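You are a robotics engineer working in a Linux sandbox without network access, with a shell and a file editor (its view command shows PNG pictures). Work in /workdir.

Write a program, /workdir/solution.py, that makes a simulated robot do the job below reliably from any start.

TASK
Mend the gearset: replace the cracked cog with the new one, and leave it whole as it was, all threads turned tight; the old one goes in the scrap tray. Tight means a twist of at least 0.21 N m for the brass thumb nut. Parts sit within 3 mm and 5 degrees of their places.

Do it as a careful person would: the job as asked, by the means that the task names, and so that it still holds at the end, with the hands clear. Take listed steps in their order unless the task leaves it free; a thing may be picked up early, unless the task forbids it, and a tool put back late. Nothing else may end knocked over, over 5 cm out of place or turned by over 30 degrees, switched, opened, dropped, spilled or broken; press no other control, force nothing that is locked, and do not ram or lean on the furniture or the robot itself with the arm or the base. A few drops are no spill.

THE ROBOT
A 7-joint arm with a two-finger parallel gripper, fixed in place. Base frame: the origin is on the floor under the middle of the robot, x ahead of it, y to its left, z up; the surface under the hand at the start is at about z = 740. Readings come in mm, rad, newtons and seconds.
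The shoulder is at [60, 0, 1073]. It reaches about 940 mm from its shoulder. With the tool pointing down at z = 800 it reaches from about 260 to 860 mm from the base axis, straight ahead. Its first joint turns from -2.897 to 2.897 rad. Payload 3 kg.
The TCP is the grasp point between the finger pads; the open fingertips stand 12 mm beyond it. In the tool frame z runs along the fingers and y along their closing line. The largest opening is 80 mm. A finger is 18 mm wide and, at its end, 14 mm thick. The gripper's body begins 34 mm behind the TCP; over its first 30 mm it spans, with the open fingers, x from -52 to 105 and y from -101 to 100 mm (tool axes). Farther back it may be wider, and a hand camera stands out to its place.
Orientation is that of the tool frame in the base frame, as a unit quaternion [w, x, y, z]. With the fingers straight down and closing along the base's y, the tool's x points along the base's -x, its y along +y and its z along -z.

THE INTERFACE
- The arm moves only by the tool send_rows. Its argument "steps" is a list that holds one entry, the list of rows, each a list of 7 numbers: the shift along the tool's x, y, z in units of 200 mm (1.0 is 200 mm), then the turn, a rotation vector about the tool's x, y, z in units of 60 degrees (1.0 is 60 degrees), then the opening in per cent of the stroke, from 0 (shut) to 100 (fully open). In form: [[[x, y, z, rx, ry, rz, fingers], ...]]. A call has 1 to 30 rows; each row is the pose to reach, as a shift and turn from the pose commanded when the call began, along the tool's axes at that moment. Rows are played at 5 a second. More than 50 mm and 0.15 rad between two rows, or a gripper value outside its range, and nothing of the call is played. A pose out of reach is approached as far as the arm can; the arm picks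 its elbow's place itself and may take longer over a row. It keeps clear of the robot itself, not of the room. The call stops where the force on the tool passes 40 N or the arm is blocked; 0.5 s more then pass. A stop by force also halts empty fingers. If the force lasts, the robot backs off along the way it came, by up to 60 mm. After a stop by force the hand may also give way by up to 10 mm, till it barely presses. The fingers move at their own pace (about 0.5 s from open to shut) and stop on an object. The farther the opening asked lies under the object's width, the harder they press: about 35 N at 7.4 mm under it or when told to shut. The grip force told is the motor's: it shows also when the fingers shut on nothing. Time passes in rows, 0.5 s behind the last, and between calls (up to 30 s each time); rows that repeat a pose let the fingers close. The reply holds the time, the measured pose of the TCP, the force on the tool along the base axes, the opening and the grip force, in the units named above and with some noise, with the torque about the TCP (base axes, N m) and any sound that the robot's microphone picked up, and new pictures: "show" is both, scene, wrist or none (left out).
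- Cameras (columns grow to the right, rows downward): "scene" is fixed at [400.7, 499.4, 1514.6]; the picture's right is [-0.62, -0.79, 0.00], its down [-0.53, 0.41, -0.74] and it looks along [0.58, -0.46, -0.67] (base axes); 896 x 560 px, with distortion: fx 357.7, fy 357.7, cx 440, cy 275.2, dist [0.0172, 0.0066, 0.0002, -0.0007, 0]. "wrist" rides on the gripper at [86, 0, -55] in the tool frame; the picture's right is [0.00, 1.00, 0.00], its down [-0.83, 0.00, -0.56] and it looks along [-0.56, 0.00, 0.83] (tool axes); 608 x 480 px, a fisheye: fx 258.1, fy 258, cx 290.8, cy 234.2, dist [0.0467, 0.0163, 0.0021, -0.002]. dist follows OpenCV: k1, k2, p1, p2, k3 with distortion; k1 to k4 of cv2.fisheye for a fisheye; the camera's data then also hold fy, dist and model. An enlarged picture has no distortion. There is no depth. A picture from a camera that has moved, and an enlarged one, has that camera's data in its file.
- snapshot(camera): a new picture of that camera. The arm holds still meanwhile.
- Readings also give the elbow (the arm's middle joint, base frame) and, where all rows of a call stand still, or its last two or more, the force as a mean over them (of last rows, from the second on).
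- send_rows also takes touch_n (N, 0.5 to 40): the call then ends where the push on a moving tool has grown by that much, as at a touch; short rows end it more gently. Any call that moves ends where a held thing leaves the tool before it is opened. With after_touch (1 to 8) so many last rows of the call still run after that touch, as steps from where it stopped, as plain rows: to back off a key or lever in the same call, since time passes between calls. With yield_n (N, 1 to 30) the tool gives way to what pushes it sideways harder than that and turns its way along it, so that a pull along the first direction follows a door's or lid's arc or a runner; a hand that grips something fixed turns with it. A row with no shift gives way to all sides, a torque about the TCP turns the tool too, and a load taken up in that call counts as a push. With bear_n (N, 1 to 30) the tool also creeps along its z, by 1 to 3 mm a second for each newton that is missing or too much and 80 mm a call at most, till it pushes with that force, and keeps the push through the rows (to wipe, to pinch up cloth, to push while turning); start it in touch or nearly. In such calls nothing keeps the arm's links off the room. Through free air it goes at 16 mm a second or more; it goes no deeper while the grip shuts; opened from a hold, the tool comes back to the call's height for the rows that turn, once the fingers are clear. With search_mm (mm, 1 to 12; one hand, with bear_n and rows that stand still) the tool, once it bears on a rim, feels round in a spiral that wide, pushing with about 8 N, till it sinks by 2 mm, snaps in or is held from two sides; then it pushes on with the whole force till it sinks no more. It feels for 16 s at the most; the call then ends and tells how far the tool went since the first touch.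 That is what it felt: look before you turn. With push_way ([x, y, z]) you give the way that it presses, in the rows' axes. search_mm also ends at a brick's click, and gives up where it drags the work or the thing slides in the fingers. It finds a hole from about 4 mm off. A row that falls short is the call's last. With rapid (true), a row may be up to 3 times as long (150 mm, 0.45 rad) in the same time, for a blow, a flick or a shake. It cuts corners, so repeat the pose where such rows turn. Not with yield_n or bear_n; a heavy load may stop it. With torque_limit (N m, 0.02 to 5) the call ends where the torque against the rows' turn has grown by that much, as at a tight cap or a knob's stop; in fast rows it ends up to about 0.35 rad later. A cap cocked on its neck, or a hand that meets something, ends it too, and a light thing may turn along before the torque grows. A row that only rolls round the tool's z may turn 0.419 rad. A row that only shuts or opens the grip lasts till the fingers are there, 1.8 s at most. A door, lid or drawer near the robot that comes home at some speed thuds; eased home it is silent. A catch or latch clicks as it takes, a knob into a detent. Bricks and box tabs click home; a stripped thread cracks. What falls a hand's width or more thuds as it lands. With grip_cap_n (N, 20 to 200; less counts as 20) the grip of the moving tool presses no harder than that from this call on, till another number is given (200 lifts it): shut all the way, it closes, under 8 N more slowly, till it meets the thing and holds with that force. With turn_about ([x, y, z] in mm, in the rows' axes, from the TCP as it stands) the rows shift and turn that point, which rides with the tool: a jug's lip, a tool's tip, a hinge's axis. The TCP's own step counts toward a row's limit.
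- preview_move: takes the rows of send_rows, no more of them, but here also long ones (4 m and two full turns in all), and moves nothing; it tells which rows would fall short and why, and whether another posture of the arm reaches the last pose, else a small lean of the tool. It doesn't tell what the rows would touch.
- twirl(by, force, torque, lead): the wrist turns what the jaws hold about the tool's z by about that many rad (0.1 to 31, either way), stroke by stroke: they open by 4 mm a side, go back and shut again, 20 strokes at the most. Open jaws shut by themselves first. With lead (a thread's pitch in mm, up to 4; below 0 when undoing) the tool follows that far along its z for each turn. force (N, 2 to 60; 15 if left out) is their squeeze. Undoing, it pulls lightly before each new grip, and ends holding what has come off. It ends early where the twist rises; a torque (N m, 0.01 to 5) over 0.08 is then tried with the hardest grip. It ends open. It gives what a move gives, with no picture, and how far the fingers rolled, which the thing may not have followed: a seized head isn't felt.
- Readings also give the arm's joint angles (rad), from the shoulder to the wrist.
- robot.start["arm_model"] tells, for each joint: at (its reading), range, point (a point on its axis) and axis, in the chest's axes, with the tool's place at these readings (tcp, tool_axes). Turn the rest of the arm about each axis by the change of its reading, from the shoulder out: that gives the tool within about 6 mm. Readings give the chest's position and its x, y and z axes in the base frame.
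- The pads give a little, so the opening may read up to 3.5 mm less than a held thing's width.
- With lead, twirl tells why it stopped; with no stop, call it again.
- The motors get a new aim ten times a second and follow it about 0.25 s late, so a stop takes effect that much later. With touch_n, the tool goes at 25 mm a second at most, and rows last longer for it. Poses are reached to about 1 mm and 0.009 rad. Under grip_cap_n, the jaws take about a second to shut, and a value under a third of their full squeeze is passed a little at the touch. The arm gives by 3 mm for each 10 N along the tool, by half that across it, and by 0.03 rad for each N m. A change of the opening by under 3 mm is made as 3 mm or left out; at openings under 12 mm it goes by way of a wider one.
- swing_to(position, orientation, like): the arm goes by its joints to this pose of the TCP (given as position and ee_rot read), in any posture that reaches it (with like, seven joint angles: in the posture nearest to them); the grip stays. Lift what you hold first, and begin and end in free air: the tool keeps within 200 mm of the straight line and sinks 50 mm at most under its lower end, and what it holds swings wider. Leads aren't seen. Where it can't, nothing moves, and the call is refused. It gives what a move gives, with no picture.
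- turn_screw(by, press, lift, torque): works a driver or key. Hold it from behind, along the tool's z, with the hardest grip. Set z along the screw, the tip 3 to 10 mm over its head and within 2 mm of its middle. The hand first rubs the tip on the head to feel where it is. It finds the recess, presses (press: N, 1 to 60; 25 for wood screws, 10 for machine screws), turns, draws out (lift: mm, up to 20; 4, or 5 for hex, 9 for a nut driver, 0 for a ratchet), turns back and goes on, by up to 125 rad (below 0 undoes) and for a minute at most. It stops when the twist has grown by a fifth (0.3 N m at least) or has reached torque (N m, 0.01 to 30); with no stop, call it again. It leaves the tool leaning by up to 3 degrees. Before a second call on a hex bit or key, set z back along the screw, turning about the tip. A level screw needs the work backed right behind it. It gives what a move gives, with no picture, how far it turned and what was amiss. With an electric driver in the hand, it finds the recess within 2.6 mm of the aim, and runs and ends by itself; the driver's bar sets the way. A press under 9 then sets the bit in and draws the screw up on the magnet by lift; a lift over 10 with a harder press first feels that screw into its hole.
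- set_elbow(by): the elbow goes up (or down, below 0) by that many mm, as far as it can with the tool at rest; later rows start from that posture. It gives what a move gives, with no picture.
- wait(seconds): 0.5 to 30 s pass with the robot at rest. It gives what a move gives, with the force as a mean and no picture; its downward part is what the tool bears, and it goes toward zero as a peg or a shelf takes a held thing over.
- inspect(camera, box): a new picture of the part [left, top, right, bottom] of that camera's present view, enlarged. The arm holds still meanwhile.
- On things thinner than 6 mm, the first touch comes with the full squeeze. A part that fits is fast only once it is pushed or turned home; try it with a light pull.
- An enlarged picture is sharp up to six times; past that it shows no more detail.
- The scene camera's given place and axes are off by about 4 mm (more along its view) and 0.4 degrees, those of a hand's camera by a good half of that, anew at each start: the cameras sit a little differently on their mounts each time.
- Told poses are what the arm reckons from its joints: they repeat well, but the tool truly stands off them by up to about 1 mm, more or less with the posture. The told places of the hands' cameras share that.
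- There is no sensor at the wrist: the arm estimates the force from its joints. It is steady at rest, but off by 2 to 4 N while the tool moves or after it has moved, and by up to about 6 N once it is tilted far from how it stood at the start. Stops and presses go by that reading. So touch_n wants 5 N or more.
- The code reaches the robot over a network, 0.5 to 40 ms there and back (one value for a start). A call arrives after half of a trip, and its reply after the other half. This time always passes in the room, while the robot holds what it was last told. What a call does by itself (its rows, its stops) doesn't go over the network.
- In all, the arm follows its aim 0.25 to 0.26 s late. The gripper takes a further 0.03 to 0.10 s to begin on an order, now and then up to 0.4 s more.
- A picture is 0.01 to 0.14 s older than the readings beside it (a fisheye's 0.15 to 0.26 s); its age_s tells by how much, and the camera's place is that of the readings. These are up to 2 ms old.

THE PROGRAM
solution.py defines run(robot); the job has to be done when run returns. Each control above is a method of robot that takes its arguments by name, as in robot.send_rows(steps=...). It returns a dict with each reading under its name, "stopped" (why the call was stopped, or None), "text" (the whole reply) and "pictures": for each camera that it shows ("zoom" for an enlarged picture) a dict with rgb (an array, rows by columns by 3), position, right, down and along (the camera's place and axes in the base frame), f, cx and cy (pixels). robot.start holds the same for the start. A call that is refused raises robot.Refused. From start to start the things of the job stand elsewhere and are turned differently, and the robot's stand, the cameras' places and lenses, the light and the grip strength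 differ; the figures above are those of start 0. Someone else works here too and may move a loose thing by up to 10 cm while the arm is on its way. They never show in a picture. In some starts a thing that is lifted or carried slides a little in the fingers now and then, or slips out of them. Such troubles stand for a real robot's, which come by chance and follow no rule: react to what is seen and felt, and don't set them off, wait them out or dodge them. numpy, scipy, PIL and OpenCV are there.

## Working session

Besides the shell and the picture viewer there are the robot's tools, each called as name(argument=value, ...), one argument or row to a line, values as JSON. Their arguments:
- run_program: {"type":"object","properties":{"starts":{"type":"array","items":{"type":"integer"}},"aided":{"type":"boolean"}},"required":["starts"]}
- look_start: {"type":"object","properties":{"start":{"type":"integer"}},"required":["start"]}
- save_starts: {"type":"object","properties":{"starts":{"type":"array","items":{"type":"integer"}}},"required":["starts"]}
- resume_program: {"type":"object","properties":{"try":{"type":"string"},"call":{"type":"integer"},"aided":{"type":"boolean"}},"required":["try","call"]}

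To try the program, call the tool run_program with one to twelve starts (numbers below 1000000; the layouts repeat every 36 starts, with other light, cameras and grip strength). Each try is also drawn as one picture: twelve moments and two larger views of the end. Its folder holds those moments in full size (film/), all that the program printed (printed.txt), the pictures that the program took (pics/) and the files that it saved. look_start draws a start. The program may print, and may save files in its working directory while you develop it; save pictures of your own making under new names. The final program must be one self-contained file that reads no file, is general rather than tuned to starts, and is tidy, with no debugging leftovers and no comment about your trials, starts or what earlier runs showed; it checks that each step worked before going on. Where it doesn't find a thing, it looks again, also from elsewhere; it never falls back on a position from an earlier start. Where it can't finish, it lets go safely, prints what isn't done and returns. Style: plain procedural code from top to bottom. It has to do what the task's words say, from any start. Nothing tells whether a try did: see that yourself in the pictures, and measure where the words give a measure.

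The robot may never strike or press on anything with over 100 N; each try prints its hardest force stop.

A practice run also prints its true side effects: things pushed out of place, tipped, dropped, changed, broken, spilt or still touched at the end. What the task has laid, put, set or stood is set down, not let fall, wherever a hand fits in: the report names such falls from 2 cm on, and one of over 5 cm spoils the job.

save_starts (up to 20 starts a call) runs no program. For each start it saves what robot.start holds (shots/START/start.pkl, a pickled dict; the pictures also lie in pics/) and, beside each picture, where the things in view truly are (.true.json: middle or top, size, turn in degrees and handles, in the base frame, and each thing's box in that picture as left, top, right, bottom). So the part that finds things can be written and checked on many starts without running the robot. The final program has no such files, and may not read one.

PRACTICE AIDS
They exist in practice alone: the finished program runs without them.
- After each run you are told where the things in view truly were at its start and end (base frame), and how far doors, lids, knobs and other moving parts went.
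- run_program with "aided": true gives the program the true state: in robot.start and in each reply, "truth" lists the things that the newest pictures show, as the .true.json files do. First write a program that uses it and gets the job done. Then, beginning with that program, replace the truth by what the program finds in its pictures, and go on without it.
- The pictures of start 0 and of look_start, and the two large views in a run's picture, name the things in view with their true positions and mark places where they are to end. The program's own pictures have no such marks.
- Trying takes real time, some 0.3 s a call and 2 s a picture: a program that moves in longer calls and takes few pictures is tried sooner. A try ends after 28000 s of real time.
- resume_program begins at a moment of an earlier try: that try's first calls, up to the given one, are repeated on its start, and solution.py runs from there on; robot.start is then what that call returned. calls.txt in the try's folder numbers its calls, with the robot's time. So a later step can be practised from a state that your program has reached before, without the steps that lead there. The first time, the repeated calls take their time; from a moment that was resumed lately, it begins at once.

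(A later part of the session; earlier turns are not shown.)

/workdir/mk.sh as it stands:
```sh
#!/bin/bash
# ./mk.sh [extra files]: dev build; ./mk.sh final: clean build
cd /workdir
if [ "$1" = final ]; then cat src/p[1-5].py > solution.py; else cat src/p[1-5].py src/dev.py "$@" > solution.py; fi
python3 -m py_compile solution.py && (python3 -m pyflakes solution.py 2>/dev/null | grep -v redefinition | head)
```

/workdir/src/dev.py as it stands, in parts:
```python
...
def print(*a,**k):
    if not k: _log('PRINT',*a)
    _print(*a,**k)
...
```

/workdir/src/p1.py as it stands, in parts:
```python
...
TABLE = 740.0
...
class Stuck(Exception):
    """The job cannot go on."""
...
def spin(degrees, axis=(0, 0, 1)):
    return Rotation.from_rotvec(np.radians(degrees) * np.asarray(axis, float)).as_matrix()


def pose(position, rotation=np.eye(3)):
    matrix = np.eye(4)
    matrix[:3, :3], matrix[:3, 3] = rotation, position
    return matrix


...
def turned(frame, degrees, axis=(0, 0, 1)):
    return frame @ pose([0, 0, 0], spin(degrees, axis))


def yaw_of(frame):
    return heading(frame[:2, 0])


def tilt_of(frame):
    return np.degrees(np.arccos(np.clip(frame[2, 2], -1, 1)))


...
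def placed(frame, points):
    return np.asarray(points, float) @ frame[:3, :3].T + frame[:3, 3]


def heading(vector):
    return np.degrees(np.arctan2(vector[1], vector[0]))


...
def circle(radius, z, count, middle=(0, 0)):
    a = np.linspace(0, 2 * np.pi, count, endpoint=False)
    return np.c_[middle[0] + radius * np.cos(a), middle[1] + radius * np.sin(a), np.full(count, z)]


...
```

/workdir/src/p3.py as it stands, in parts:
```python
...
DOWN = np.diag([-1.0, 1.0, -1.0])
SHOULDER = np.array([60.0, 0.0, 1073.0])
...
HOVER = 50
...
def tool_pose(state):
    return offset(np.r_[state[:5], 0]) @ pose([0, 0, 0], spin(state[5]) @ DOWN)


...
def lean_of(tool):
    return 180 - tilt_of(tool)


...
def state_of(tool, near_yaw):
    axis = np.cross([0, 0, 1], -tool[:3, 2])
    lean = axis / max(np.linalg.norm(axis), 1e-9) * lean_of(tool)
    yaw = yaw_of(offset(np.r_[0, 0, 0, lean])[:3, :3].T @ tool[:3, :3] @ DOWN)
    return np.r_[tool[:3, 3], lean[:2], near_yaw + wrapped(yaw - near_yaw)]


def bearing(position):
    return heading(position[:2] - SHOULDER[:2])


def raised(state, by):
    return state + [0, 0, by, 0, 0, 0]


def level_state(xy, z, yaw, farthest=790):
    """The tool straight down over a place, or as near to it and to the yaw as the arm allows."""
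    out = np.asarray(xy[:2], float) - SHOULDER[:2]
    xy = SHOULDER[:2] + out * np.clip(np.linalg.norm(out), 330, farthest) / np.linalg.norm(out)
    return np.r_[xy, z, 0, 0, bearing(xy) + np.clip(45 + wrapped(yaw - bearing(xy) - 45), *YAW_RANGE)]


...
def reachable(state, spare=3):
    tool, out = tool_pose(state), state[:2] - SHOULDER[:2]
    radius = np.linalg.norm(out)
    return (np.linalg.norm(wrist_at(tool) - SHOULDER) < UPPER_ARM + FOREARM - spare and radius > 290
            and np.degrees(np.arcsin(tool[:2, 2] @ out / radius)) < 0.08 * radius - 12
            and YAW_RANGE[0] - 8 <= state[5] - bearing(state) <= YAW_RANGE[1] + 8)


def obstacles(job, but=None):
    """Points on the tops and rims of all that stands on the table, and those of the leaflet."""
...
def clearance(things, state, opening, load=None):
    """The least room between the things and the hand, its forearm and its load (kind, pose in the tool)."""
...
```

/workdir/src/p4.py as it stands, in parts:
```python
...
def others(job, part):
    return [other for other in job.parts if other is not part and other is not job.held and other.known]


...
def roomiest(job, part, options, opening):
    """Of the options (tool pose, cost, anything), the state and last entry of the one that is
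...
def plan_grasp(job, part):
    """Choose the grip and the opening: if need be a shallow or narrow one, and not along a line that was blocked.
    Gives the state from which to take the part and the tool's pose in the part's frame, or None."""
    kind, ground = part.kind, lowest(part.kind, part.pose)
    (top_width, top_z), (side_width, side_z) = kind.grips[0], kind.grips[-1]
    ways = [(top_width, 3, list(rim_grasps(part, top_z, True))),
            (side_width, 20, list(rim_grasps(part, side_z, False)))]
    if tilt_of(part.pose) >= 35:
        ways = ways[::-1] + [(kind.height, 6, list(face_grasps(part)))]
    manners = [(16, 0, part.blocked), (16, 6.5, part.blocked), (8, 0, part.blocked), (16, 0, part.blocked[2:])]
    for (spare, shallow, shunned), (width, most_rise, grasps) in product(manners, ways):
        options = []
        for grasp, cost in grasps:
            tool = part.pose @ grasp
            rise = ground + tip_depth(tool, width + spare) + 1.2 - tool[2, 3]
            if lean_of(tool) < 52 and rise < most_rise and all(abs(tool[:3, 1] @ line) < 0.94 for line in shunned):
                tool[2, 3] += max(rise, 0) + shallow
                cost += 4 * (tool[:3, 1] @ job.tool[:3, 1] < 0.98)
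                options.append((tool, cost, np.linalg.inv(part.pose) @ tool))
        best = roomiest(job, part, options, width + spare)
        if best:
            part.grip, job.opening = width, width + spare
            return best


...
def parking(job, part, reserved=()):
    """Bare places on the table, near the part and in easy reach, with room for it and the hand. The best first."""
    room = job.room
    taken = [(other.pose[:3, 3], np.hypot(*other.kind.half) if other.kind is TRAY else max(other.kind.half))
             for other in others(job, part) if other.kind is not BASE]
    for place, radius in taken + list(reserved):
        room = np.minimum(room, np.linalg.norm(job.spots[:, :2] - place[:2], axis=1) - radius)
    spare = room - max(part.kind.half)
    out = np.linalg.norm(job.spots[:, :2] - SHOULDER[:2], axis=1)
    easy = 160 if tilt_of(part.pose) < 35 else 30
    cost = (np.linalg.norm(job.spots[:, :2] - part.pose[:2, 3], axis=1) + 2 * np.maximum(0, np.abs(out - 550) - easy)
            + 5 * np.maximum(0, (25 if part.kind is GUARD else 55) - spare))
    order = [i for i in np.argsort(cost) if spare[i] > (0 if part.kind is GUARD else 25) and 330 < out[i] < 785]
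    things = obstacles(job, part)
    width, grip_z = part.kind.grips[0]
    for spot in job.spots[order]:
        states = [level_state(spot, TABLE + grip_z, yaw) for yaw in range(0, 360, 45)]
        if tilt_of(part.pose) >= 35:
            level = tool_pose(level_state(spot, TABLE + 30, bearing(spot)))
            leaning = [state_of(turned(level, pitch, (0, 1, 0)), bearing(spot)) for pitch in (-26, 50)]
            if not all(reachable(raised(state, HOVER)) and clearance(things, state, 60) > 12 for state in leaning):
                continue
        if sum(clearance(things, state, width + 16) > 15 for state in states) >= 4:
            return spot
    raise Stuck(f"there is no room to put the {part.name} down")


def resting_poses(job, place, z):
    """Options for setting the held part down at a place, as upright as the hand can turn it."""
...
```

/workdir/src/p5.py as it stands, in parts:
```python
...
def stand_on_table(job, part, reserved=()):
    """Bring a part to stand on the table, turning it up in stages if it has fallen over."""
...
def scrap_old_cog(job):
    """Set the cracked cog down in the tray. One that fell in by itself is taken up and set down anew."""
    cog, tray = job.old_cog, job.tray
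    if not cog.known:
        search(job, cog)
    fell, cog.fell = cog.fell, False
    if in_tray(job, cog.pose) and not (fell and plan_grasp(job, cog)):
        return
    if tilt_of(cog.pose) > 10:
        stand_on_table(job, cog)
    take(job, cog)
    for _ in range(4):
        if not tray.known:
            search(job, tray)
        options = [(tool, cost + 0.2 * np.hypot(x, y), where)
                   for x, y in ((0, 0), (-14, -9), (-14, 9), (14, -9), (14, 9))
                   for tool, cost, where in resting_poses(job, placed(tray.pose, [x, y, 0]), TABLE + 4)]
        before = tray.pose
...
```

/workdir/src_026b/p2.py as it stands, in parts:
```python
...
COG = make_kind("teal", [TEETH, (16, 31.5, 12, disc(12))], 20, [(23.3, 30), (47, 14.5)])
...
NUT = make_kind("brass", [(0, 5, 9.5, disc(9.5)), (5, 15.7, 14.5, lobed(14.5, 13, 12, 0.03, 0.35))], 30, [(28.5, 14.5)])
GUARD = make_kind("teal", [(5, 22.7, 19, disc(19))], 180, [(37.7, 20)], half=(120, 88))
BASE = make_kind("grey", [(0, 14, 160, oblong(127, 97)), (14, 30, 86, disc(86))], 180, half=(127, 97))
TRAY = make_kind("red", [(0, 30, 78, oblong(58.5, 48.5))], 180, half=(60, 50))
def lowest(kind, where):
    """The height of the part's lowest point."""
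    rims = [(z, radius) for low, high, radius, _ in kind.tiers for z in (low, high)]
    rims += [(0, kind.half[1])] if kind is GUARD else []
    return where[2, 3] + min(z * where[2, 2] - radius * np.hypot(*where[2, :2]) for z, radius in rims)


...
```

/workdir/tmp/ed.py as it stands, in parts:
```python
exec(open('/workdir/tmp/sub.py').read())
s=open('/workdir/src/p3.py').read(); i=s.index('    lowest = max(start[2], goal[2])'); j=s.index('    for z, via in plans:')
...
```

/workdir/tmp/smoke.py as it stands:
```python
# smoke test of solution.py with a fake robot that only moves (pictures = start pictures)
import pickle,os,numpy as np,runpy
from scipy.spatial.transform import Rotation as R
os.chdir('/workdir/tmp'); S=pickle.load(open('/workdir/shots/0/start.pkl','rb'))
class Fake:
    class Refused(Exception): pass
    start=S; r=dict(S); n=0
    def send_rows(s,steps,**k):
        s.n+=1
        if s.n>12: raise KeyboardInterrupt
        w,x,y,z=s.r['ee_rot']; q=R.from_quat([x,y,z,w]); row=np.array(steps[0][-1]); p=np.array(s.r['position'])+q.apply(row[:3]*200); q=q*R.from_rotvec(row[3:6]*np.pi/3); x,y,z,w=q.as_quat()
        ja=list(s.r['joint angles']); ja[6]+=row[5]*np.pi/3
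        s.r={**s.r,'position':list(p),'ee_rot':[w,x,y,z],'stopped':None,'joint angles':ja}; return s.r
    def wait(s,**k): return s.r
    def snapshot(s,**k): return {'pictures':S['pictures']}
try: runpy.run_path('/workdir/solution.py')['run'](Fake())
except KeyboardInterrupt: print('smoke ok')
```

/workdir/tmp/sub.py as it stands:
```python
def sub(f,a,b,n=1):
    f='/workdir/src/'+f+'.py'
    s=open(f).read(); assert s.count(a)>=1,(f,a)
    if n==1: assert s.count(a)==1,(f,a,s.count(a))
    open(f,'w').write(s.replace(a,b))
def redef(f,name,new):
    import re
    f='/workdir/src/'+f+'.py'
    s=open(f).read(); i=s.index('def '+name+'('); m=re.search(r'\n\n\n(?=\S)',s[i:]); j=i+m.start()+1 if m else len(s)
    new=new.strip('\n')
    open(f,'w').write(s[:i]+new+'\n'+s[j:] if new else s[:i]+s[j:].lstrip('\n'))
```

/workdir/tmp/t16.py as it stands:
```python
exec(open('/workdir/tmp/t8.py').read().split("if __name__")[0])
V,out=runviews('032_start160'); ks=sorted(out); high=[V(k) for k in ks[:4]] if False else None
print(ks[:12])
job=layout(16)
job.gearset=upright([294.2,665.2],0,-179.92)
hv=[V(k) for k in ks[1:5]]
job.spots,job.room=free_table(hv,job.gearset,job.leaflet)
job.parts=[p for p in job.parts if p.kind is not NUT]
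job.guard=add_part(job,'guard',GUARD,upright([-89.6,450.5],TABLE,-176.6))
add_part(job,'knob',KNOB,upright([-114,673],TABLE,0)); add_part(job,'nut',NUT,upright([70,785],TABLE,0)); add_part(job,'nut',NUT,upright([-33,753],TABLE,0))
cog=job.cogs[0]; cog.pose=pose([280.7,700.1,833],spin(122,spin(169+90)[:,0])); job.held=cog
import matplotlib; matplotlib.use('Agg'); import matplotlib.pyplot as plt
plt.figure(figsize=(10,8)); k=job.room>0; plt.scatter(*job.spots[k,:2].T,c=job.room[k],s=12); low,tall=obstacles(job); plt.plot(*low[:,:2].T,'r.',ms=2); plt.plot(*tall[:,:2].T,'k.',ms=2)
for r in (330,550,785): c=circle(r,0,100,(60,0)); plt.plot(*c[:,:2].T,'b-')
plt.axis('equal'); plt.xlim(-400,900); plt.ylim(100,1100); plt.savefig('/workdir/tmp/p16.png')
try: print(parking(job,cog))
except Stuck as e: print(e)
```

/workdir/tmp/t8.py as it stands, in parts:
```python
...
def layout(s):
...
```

```bash
cd /workdir; python3 - <<'E'
s=open('tmp/t16.py').read()
a=s.index('import matplotlib'); b=s.index('try: print')
s=s[:a]+'''im=np.zeros((1000,1300,3),np.uint8); P=lambda p:(int(p[0]+400),int(1100-p[1]))
for p,r in zip(job.spots,job.room):
    if r>0: cv2.circle(im,P(p),4,(0,int(min(255,60+2*r)),0),-1)
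low,tall=obstacles(job)
for p in low: cv2.circle(im,P(p),1,(255,80,80),-1)
for p in tall: cv2.circle(im,P(p),2,(255,255,255),-1)
for r in (330,550,785): cv2.circle(im,P((60,0)),r,(80,80,255),1)
cv2.imwrite('/workdir/tmp/p16.png',im[::1,::1,::-1])
'''+s[b:]
s=s.replace("ks[1:5]","ks[1:5]")
open('tmp/t16.py','w').write(s)
E
python3 tmp/t16.py; sed -n 1,22p runs/032_start160/log.txt | cut -c1-120
```

```text
[4, 8, 12, 15, 18, 21, 24, 27, 30, 39, 45, 61]
there is no room to put the cog down
#1 t1 survey>find_gearset 2  [  76.4  391.2 1099.6   -0.1   -0.     0. ] F [ 0.2 -0.1  0.1] Mz0.00 w80.1 q[1.3,-0.5,0.2]
#2 t4 survey>find_gearset 12  [ 286.5  651.9 1090.1   -0.2    0.    70.9] F [-0.2  0.2 -0.8] Mz0.06 w80.1 q[1.1,0.4,0.1]
#4 snapshot
    LEAFLET [286.0, 436.0, 873.0] -179.0 0
#5 t6 survey>overview 2  [ 286.4  651.5 1089.7    0.    -0.    70.8] F [ 0.   0.3 -0.9] Mz-0.01 w80.1 q[1.1,0.4,0.1] dev
#6 t7 survey>overview 2  [ 289.1  650.4 1089.7    0.    -0.    70.8] F [-0.6  0.3 -1.2] Mz0.01 w80.1 q[1.1,0.4,0.1] dev[
#8 snapshot
#9 t13 survey>overview 22  [  56.   676.5 1090.6    0.2   -0.3  222.2] F [0.6 0.3 1.6] Mz0.02 w80.1 q[1.1,0.4,0.6] dev[1
#10 t16 survey>overview 9  [ -30.5  684.  1089.8   -0.2    0.1  277.5] F [-0.5 -0.2 -1.1] Mz-0.03 w80.1 q[1.2,0.5,0.7] d
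#12 snapshot
#13 t19 survey>overview 10  [ 290.3  650.5 1089.    -0.1    0.2  250.6] F [-1.1  0.3 -0.4] Mz-0.04 w80.1 q[0.8,0.5,0.5] 
#15 snapshot
#16 t23 survey>overview 10  [ 560.8  475.2 1088.4    0.1   -0.1  223.3] F [-0.4  0.4  0.1] Mz-0.02 w80.1 q[0.5,0.5,0.4] 
#18 snapshot
#19 t28 survey>travel 15  [293.4 662.7 930.8   0.1   0.2 265.2] F [ 0.  -0.5  0.1] Mz-0.02 w80.1 q[0.8,0.7,0.5] dev[20.0
#21 snapshot
#22 t33 survey>travel 16  [398.5 664.  905.1  -0.1   0.1 180.3] F [0.5 0.6 0.5] Mz0.00 w80.1 q[0.9,0.8,0.2] dev[10.0, 27
#24 snapshot
#25 t38 survey>travel 16  [293.9 662.2 884.7  -0.1  -0.1  89.8] F [ 0.9 -0.1 -0.8] Mz0.22 w80.1 q[1.2,0.7,-0.0] dev[1.0,
#27 snapshot
#28 t43 survey>travel 16  [191.1 663.1 905.2   0.1  -0.1   0.1] F [-0.7  0.4  0.2] Mz0.14 w80.1 q[1.6,0.6,-0.3] dev[11.0
#30 snapshot
```

View /workdir/tmp/p16.png

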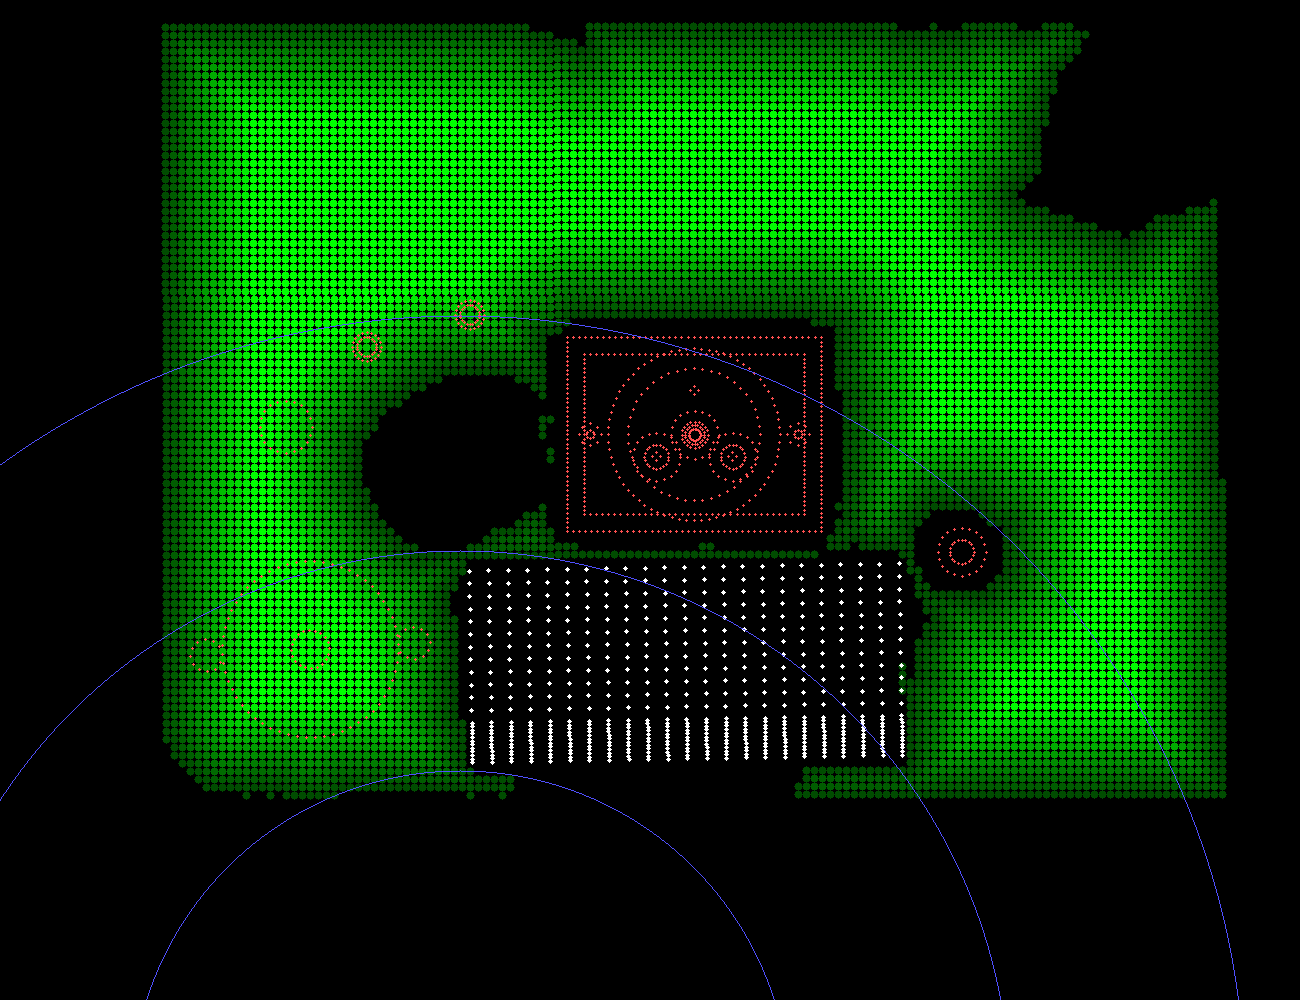

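```bash
cd /workdir; cp -r src src_032; for f in t6 t10 t11 t12; do echo "== $f"; cat tmp/$f.py; done
```

```text
== t6
# offline righting plans
exec(open('/workdir/tmp/h.py').read())
def mkjob(s):
    G=gtruth(s); 
    job=SimpleNamespace(gearset=upright(G[0],0,G[1]) if isinstance(G,tuple) else G,parts=[],held=None,leaflet=None,width=80,opening=80)
    return job
T=things(0); print([(t['name'],t['centre']) for t in T][:2])
job=SimpleNamespace(gearset=upright((635,95),0,-90),parts=[],held=None,leaflet=None,width=80,opening=80)
job.state=level_state((500,300),900,30)
rs=np.random.default_rng(0)
for kind,tilt in ((NUT,180),(NUT,90),(COG,90),(COG,127),(COG,180),(KNOB,90)):
    out=[]
    for r in (380,450,550,650,750,800):
      row=[]
      for hd in (0,90,180,270):
        xy=SHOULDER[:2]+r*spin(45)[:2,0]
        w=pose([*xy,0],spin(45+hd)@spin(tilt,(0,1,0))); w[2,3]+=TABLE-lowest(kind,w)
        job.parts=[]; job.held=None
        p=add_part(job,'p',kind,w)
        try: job.tool=tool_pose(job.state); st,g=plan_grasp(job,p)
        except Stuck: row.append('---'); continue
        job.held=p; job.in_hand=np.linalg.inv(g); job.state=st
        b=roomiest(job,p,resting_poses(job,SHOULDER+550*spin(45)[:,0],TABLE),p.grip+14)
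        row.append(f"{lean_of(tool_pose(st)):.0f}>{tilt_of(b[1]):.0f}" if b else 'xxx')
      out.append(f"r{r}: "+' '.join(row))
    print([n for n in('NUT','COG','KNOB') if globals()[n] is kind][0],tilt,' | '.join(out))
== t10
# Monte Carlo: can fallen parts be grasped?
exec(open('/workdir/tmp/t8.py').read().split("if __name__")[0])
from collections import Counter
rng=np.random.default_rng(int(sys.argv[1])); C=Counter(); bad=[]
def surf(kind,where):
    P=np.vstack([circle(r,z,24) for lo,hi,r,_ in kind.tiers for z in np.linspace(lo,hi,3)]); return placed(where,P)
def solid(job,P,guard):
    q=placed(np.linalg.inv(job.gearset),P); r=np.hypot(q[:,0],q[:,1]); z=q[:,2]
    hit=(z<TABLE)|((np.abs(q[:,0])<127)&(np.abs(q[:,1])<97)&(z<PLATE))|((r<86)&(r>66)&(z<GEAR_TOP))
    for s in STUDS: d=np.hypot(q[:,0]-s[0],q[:,1]-s[1]); hit|=((d<11)&(z<GUARD_SEAT))|((d<4)&(z<STUD_TOP))|(guard&(d<17)&(z>790)&(z<795))
    for s in PINS: hit|=(np.hypot(q[:,0]-s[0],q[:,1]-s[1])<4)&(z<PIN_TOP)
    hit|=guard&(r<88)&(z<795)&(z>770)
    for p in job.parts:
        u=placed(np.linalg.inv(p.pose),P)
        for lo,hi,rad,o in p.kind.tiers:
            g=o(u[:,0],u[:,1]) if p.kind is TRAY else np.hypot(u[:,0],u[:,1])-rad
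            hit|=(g<0)&(u[:,2]>lo)&(u[:,2]<hi)&((g>-3)|(u[:,2]<4) if p.kind is TRAY else True)
    return hit.any()
t0=time.time()
while time.time()-t0<float(sys.argv[2]):
    s=int(rng.integers(36)); job=layout(s); job.tool=tool_pose(job.state); job.nuts and [job.parts.remove(n) for n in job.nuts]
    if job.leaflet is None: job.leaflet=job.gearset@pose([0,135,0])
    kind=[NUT,NUT,COG,COG,KNOB][rng.integers(5)]; guard=kind is not COG
    if guard: add_part(job,'guard',GUARD,seat(job,(0,0),GUARD_SEAT))
    else: job.parts.remove(job.cogs[0])
    tilt=[0,90,180][rng.integers(3 if kind is not KNOB else 2)]
    R=spin(rng.uniform(0,360))@spin(tilt,(1,0,0))
    xy=placed(job.gearset if rng.random()<.8 or job.tray is None else job.tray.pose,[rng.uniform(-170,170),rng.uniform(-140,110),0])
    w=pose([xy[0],xy[1],0],R)@pose([0,0,-kind.height/2]); w[2,3]+=850-lowest(kind,w)
    P=surf(kind,w)
    for dz in np.arange(0,112,1.0):
        if solid(job,P-[0,0,dz+1],guard): break
    w[2,3]-=dz; g=lowest(kind,w); lv=min((740,744,754,770,795),key=lambda l:abs(l-g))
    if abs(g-lv)>1.6: continue
    if not solid(job,np.array([[xy[0],xy[1],g-2]])+circle(3,0,4),guard) and lv!=770: continue
    p=add_part(job,'x',kind,w); key=({id(NUT):'nut',id(COG):'cog',id(KNOB):'knob'}[id(kind)],tilt,lv)
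    try: st,_=plan_grasp(job,p); res='ok' if job.opening-p.grip>12 else 'tight'; res='face' if p.grip==kind.height else res
    except Stuck: res='STUCK'; bad.append((s,key,placed(np.linalg.inv(job.gearset),xy)[:2].round().tolist(),round(np.linalg.norm(xy[:2]-SHOULDER[:2]))))
    C[key,res]+=1
for k in sorted({k for k,_ in C}): print(k,{r:C[k,r] for r in('ok','tight','face','STUCK') if C[k,r]},end='; ')
print(); print(bad[:25])
== t11
# collect stuck cases to a pickle, or re-evaluate them
import sys,pickle
mode=sys.argv[3]
src=open('/workdir/tmp/t10.py').read()
if mode=='make':
    src=src.replace("except Stuck: res='STUCK';","except Stuck: res='STUCK'; keep.append((s,key,w,guard));").replace("C=Counter();","C=Counter(); keep=[];")
    exec(src); pickle.dump((keep,sum(C.values())),open(f'/workdir/tmp/stuck{sys.argv[1]}.pkl','wb'))
== t12
exec(open('/workdir/tmp/t8.py').read().split("if __name__")[0])
import pickle
def cases(n):
    keep,total=pickle.load(open(f'/workdir/tmp/stuck{n}.pkl','rb'))
    for s,key,w,guard in keep:
        job=layout(s); [job.parts.remove(n) for n in job.nuts]
        if job.leaflet is None: job.leaflet=job.gearset@pose([0,135,0])
        if guard: add_part(job,'guard',GUARD,seat(job,(0,0),GUARD_SEAT))
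        else: job.parts.remove(job.cogs[0])
        p=add_part(job,'x',{'nut':NUT,'cog':COG,'knob':KNOB}[key[0]],w)
        yield s,key,job,p,total
def where(job,p):
    c=placed(p.pose,[0,0,p.kind.height/2]); G=np.linalg.inv(job.gearset)
    return placed(G,c)[:2].round().tolist(),'axis',round(heading((G@p.pose)[:2,2])),'r',round(np.linalg.norm(c[:2]-SHOULDER[:2])),'leaf',placed(np.linalg.inv(job.leaflet),c)[:2].round().tolist()
if __name__=='__main__':
    n=0
    for s,key,job,p,total in cases(sys.argv[1]):
        try: plan_grasp(job,p)
        except Stuck:
            n+=1; lf=job.leaflet; w=where(job,p); job.leaflet=None
            try: plan_grasp(job,p); why='leaflet'
            except Stuck: why=''
            print(s,key,*w,why)
    print(n,'of',total)
```

```bash
cd /workdir; grep -n "cal " runs/032_start178/log.txt; cat > tmp/t17.py <<'E'
exec(open('/workdir/tmp/t8.py').read().split("if __name__")[0])
job=layout(178%36); job.parts=[p for p in job.parts if p.kind is not NUT]
print(job.gearset[:2,3],yaw_of(job.gearset),[c.pose[:2,3] for c in job.cogs])
w=pose([461.9,624.4,786.4],spin(139,spin(-66+90)[:,0]))
cog=min(job.cogs,key=lambda c:np.linalg.norm(c.pose[:2,3]-[490,625])); cog.pose=w
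print(placed(w,[0,0,16]),lowest(COG,w),plan_grasp(job,cog))
low,tall=obstacles(job,cog); res=[]
for dz in (2,5,8,11,14.5):
  for turn in range(0,360,15):
    for pitch in range(-178,180,8):
      tool=w@turned(pose([0,0,dz],spin(heading(w[2,:2])+turn)@DOWN),pitch,(0,1,0))
      if lean_of(tool)>52: continue
      for sh in (0,6.5):
        t=tool.copy(); t[2,3]+=sh; st=state_of(t,bearing(t[:3,3])+45)
        if reachable(st) and reachable(raised(st,HOVER)):
          for spare in (16,8):
            r=clearance((low[low[:,2]>st[2]-12.5],tall),st,47+spare)
            if r>1: res.append((round(r,1),dz,turn,pitch,sh,spare,round(lean_of(t))))
print(len(res)); from collections import Counter
print(Counter((r[1],r[2],r[4]) for r in res)); print(sorted(res)[-10:])
E
python3 tmp/t17.py
```

```text
23:    cal [452.8 658.1] -45.03 [ 1.2  2.2 -0.9] [-0.08, 0.14, 0.05] 19
[453. 658.] -45.00000000000001 [array([421.89, 626.89]), array([495.5 , 646.61]), array([441.61, 700.5 ])]
[466.17 614.81 774.32] 754.7539398750965 None
0
Counter()
[]
```

```bash
cd /workdir; grep -n "hold>set" runs/032_start178/log.txt | tail -1 | cut -c1-100; sed -i 's/\[490,625\]/[420,625]/' tmp/t17.py; python3 tmp/t17.py
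```

```text
157:#151 t629 hold>set_fingers 1  [422.2 626.6 783.7   0.2   0.2 235. ] F [0.5 0.2 0.9] Mz-0.18 w22.
[453. 658.] -45.00000000000001 [array([421.89, 626.89]), array([495.5 , 646.61]), array([441.61, 700.5 ])]
[466.17 614.81 774.32] 754.7539398750965 None
2
Counter({(2, 75, 6.5): 2})
[(np.float64(1.3), 2, 75, 142, 6.5, 8, 46), (np.float64(1.3), 2, 75, 142, 6.5, 16, 46)]
```

```bash
cd /workdir; python3 - <<'E'
exec(open('tmp/sub.py').read())
sub('p4','''    for spot in job.spots[order]:
        states''','''    for choosy, spot in product((True, False), job.spots[order]):
        states''')
sub('p4','''        if tilt_of(part.pose) >= 35:
            level =''','''        if choosy and tilt_of(part.pose) >= 35:
            level =''')
sub('p4','''for state in states) >= 4:''','''for state in states) >= (4 if choosy else 2):''')
sub('p4','''"""Bare places on the table, near the part and in easy reach, with room for it and the hand. The best first."""''','''"""A bare place on the table, near the part and in easy reach, with room for it and the hand:
    for a part that has fallen over, best one where the hand can lean both ways."""''')
E
python3 - <<'E'
s=open('/workdir/tmp/t16.py').read()
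s=s[:s.index('im=np.zeros')]+'''
rng=np.random.default_rng(0)
for trial in range(10):
    kind=COG if trial%2 else NUT; cog.kind=kind; job.held=None; cog.blocked=[]
    tilt=[90,180,115][trial%3] if kind is COG else [90,180][trial//2%2]
    xy=[[200,780],[500,620],[-20,720],[620,400]][trial%4]
    w=pose([*xy,0],spin(rng.uniform(0,360))@spin(tilt,(1,0,0))); w[2,3]+=TABLE-lowest(kind,w); cog.pose=w; o=[f'{tilt}']
    t=time.time()
    for stage in range(7):
        job.held=None; b=plan_grasp(job,cog)
        if not b: o.append('nograsp'); break
        job.held=cog; job.in_hand=np.linalg.inv(b[1]); job.state=b[0]; job.tool=tool_pose(b[0])
        res=[]
        for k in range(4):
            spot=parking(job,cog,res); b=roomiest(job,cog,resting_poses(job,spot,TABLE),cog.grip+14)
            if b: break
            res.append((spot,30))
        if not b: o.append('norest'); break
        w=b[1]; ti=tilt_of(w); o.append(f"{spot[:2].round()} {ti:.0f}")
        if ti<35: break
        new=(180 if ti>150 else 115 if kind is COG else 90)
        w=pose(w[:3,3],spin(new-ti,spin(heading(w[:2,2]))[:,1])@w[:3,:3]); w[2,3]+=TABLE-lowest(kind,w); cog.pose=w
    print('COG' if kind is COG else 'NUT',o,f'{time.time()-t:.0f}s')
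'''
open('/workdir/tmp/t18.py','w').write(s)
E
python3 tmp/t18.py
```

```text
[4, 8, 12, 15, 18, 21, 24, 27, 30, 39, 45, 61]
NUT ['90', 'nograsp'] 0s
COG ['180', '[502. 633.] 142', '[494. 633.] 98', '[494. 633.] 95', '[494. 633.] 95', '[494. 633.] 95', '[494. 633.] 95', '[494. 633.] 95'] 12s
NUT ['180', '[-74. 617.] 114', '[-74. 617.] 34'] 2s
COG ['90', '[751. 362.] 42', '[751. 362.] 98', '[751. 362.] 94', '[751. 362.] 94', '[751. 362.] 94', '[751. 362.] 94', '[751. 362.] 94'] 17s
NUT ['90', 'nograsp'] 0s
COG ['115', '[502. 633.] 106', '[494. 633.] 95', '[494. 633.] 95', '[494. 633.] 95', '[494. 633.] 95', '[494. 633.] 95', '[494. 633.] 95'] 9s
NUT ['180', '[-74. 617.] 114', '[-74. 617.] 34'] 2s
COG ['180', '[751. 362.] 138', '[751. 362.] 98', '[751. 362.] 94', '[751. 362.] 94', '[751. 362.] 94', '[751. 362.] 94', '[751. 362.] 94'] 18s
NUT ['90', '[-74. 617.] 70', '[-74. 617.] 34'] 2s
COG ['90', '[502. 633.] 83', '[494. 633.] 95', '[494. 633.] 95', '[494. 633.] 95', '[494. 633.] 95', '[494. 633.] 95', '[494. 633.] 95'] 9s
```

```bash
cd /workdir; python3 - <<'E'
exec(open('tmp/sub.py').read())
redef('p4','parking','''
def parking(job, part, reserved=()):
    """A bare place on the table, near the part and in easy reach, with room for it and the hand:
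    for a part that has fallen over, best one where the hand can lean both ways."""
    room, fallen = job.room, tilt_of(part.pose) >= 35
    taken = [(other.pose[:3, 3], np.hypot(*other.kind.half) if other.kind is TRAY else max(other.kind.half))
             for other in others(job, part) if other.kind is not BASE]
    for place, radius in taken + list(reserved):
        room = np.minimum(room, np.linalg.norm(job.spots[:, :2] - place[:2], axis=1) - radius)
    spare = room - max(part.kind.half)
    least, ample = (0, 25) if part.kind is GUARD else (12 if fallen else 25, 55)
    out = np.linalg.norm(job.spots[:, :2] - SHOULDER[:2], axis=1)
    cost = (np.linalg.norm(job.spots[:, :2] - part.pose[:2, 3], axis=1) + 5 * np.maximum(0, ample - spare)
            + 2 * np.maximum(0, np.abs(out - 550) - (30 if fallen else 160)))
    order = [i for i in np.argsort(cost) if spare[i] > least and 330 < out[i] < 785]
    things = obstacles(job, part)
    width, grip_z = part.kind.grips[0]
    for choosy, spot in product((True, False), job.spots[order]):
        if choosy and fallen:
            level = tool_pose(level_state(spot, TABLE + 30, bearing(spot)))
            leaning = [state_of(turned(level, pitch, (0, 1, 0)), bearing(spot)) for pitch in (-26, 50)]
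            if not all(reachable(raised(state, HOVER)) and clearance(things, state, 60) > 12 for state in leaning):
                continue
        states = [level_state(spot, TABLE + grip_z, yaw) for yaw in range(0, 360, 45)]
        if sum(clearance(things, state, width + 16) > 15 for state in states) >= (4 if choosy else 2):
            return spot
    raise Stuck(f"there is no room to put the {part.name} down")
''')
E
python3 tmp/t18.py
```

```text
[4, 8, 12, 15, 18, 21, 24, 27, 30, 39, 45, 61]
NUT ['90', 'nograsp'] 0s
COG ['180', '[502. 633.] 142', '[494. 633.] 98', '[494. 633.] 95', '[494. 633.] 95', '[494. 633.] 95', '[494. 633.] 95', '[494. 633.] 95'] 13s
NUT ['180', '[-202.  553.] 110', '[-210.  544.] 18'] 1s
COG ['90', '[751. 362.] 42', '[751. 362.] 98', '[751. 362.] 94', '[751. 362.] 94', '[751. 362.] 94', '[751. 362.] 94', '[751. 362.] 94'] 21s
NUT ['90', 'nograsp'] 0s
COG ['115', '[502. 633.] 106', '[494. 633.] 95', '[494. 633.] 95', '[494. 633.] 95', '[494. 633.] 95', '[494. 633.] 95', '[494. 633.] 95'] 11s
NUT ['180', '[-202.  553.] 110', '[-210.  544.] 18'] 1s
COG ['180', '[751. 362.] 138', '[751. 362.] 98', '[751. 362.] 94', '[751. 362.] 94', '[751. 362.] 94', '[751. 362.] 94', '[751. 362.] 94'] 25s
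NUT ['90', '[-202.  553.] 66', '[-210.  544.] 18'] 0s
COG ['90', '[502. 633.] 83', '[494. 633.] 95', '[494. 633.] 95', '[494. 633.] 95', '[494. 633.] 95', '[494. 633.] 95', '[494. 633.] 95'] 15s
```

```bash
cd /workdir; python3 - <<'E'
exec(open('tmp/sub.py').read())
sub('p5','''    if tilt_of(cog.pose) > 10:
        stand_on_table(job, cog)''','''    if fell and tilt_of(cog.pose) > 10:
        stand_on_table(job, cog)''')
sub('p5','''    """Set the cracked cog down in the tray. One that fell in by itself is taken up and set down anew."""''','''    """Set the cracked cog down in the tray. One that has fallen, even into the tray, is first stood up if it can be."""''')
E
awk 'length>120{print FILENAME": "FNR}' src/p[1-5].py; ./mk.sh; python3 tmp/smoke.py
```

```text
smoke ok
```

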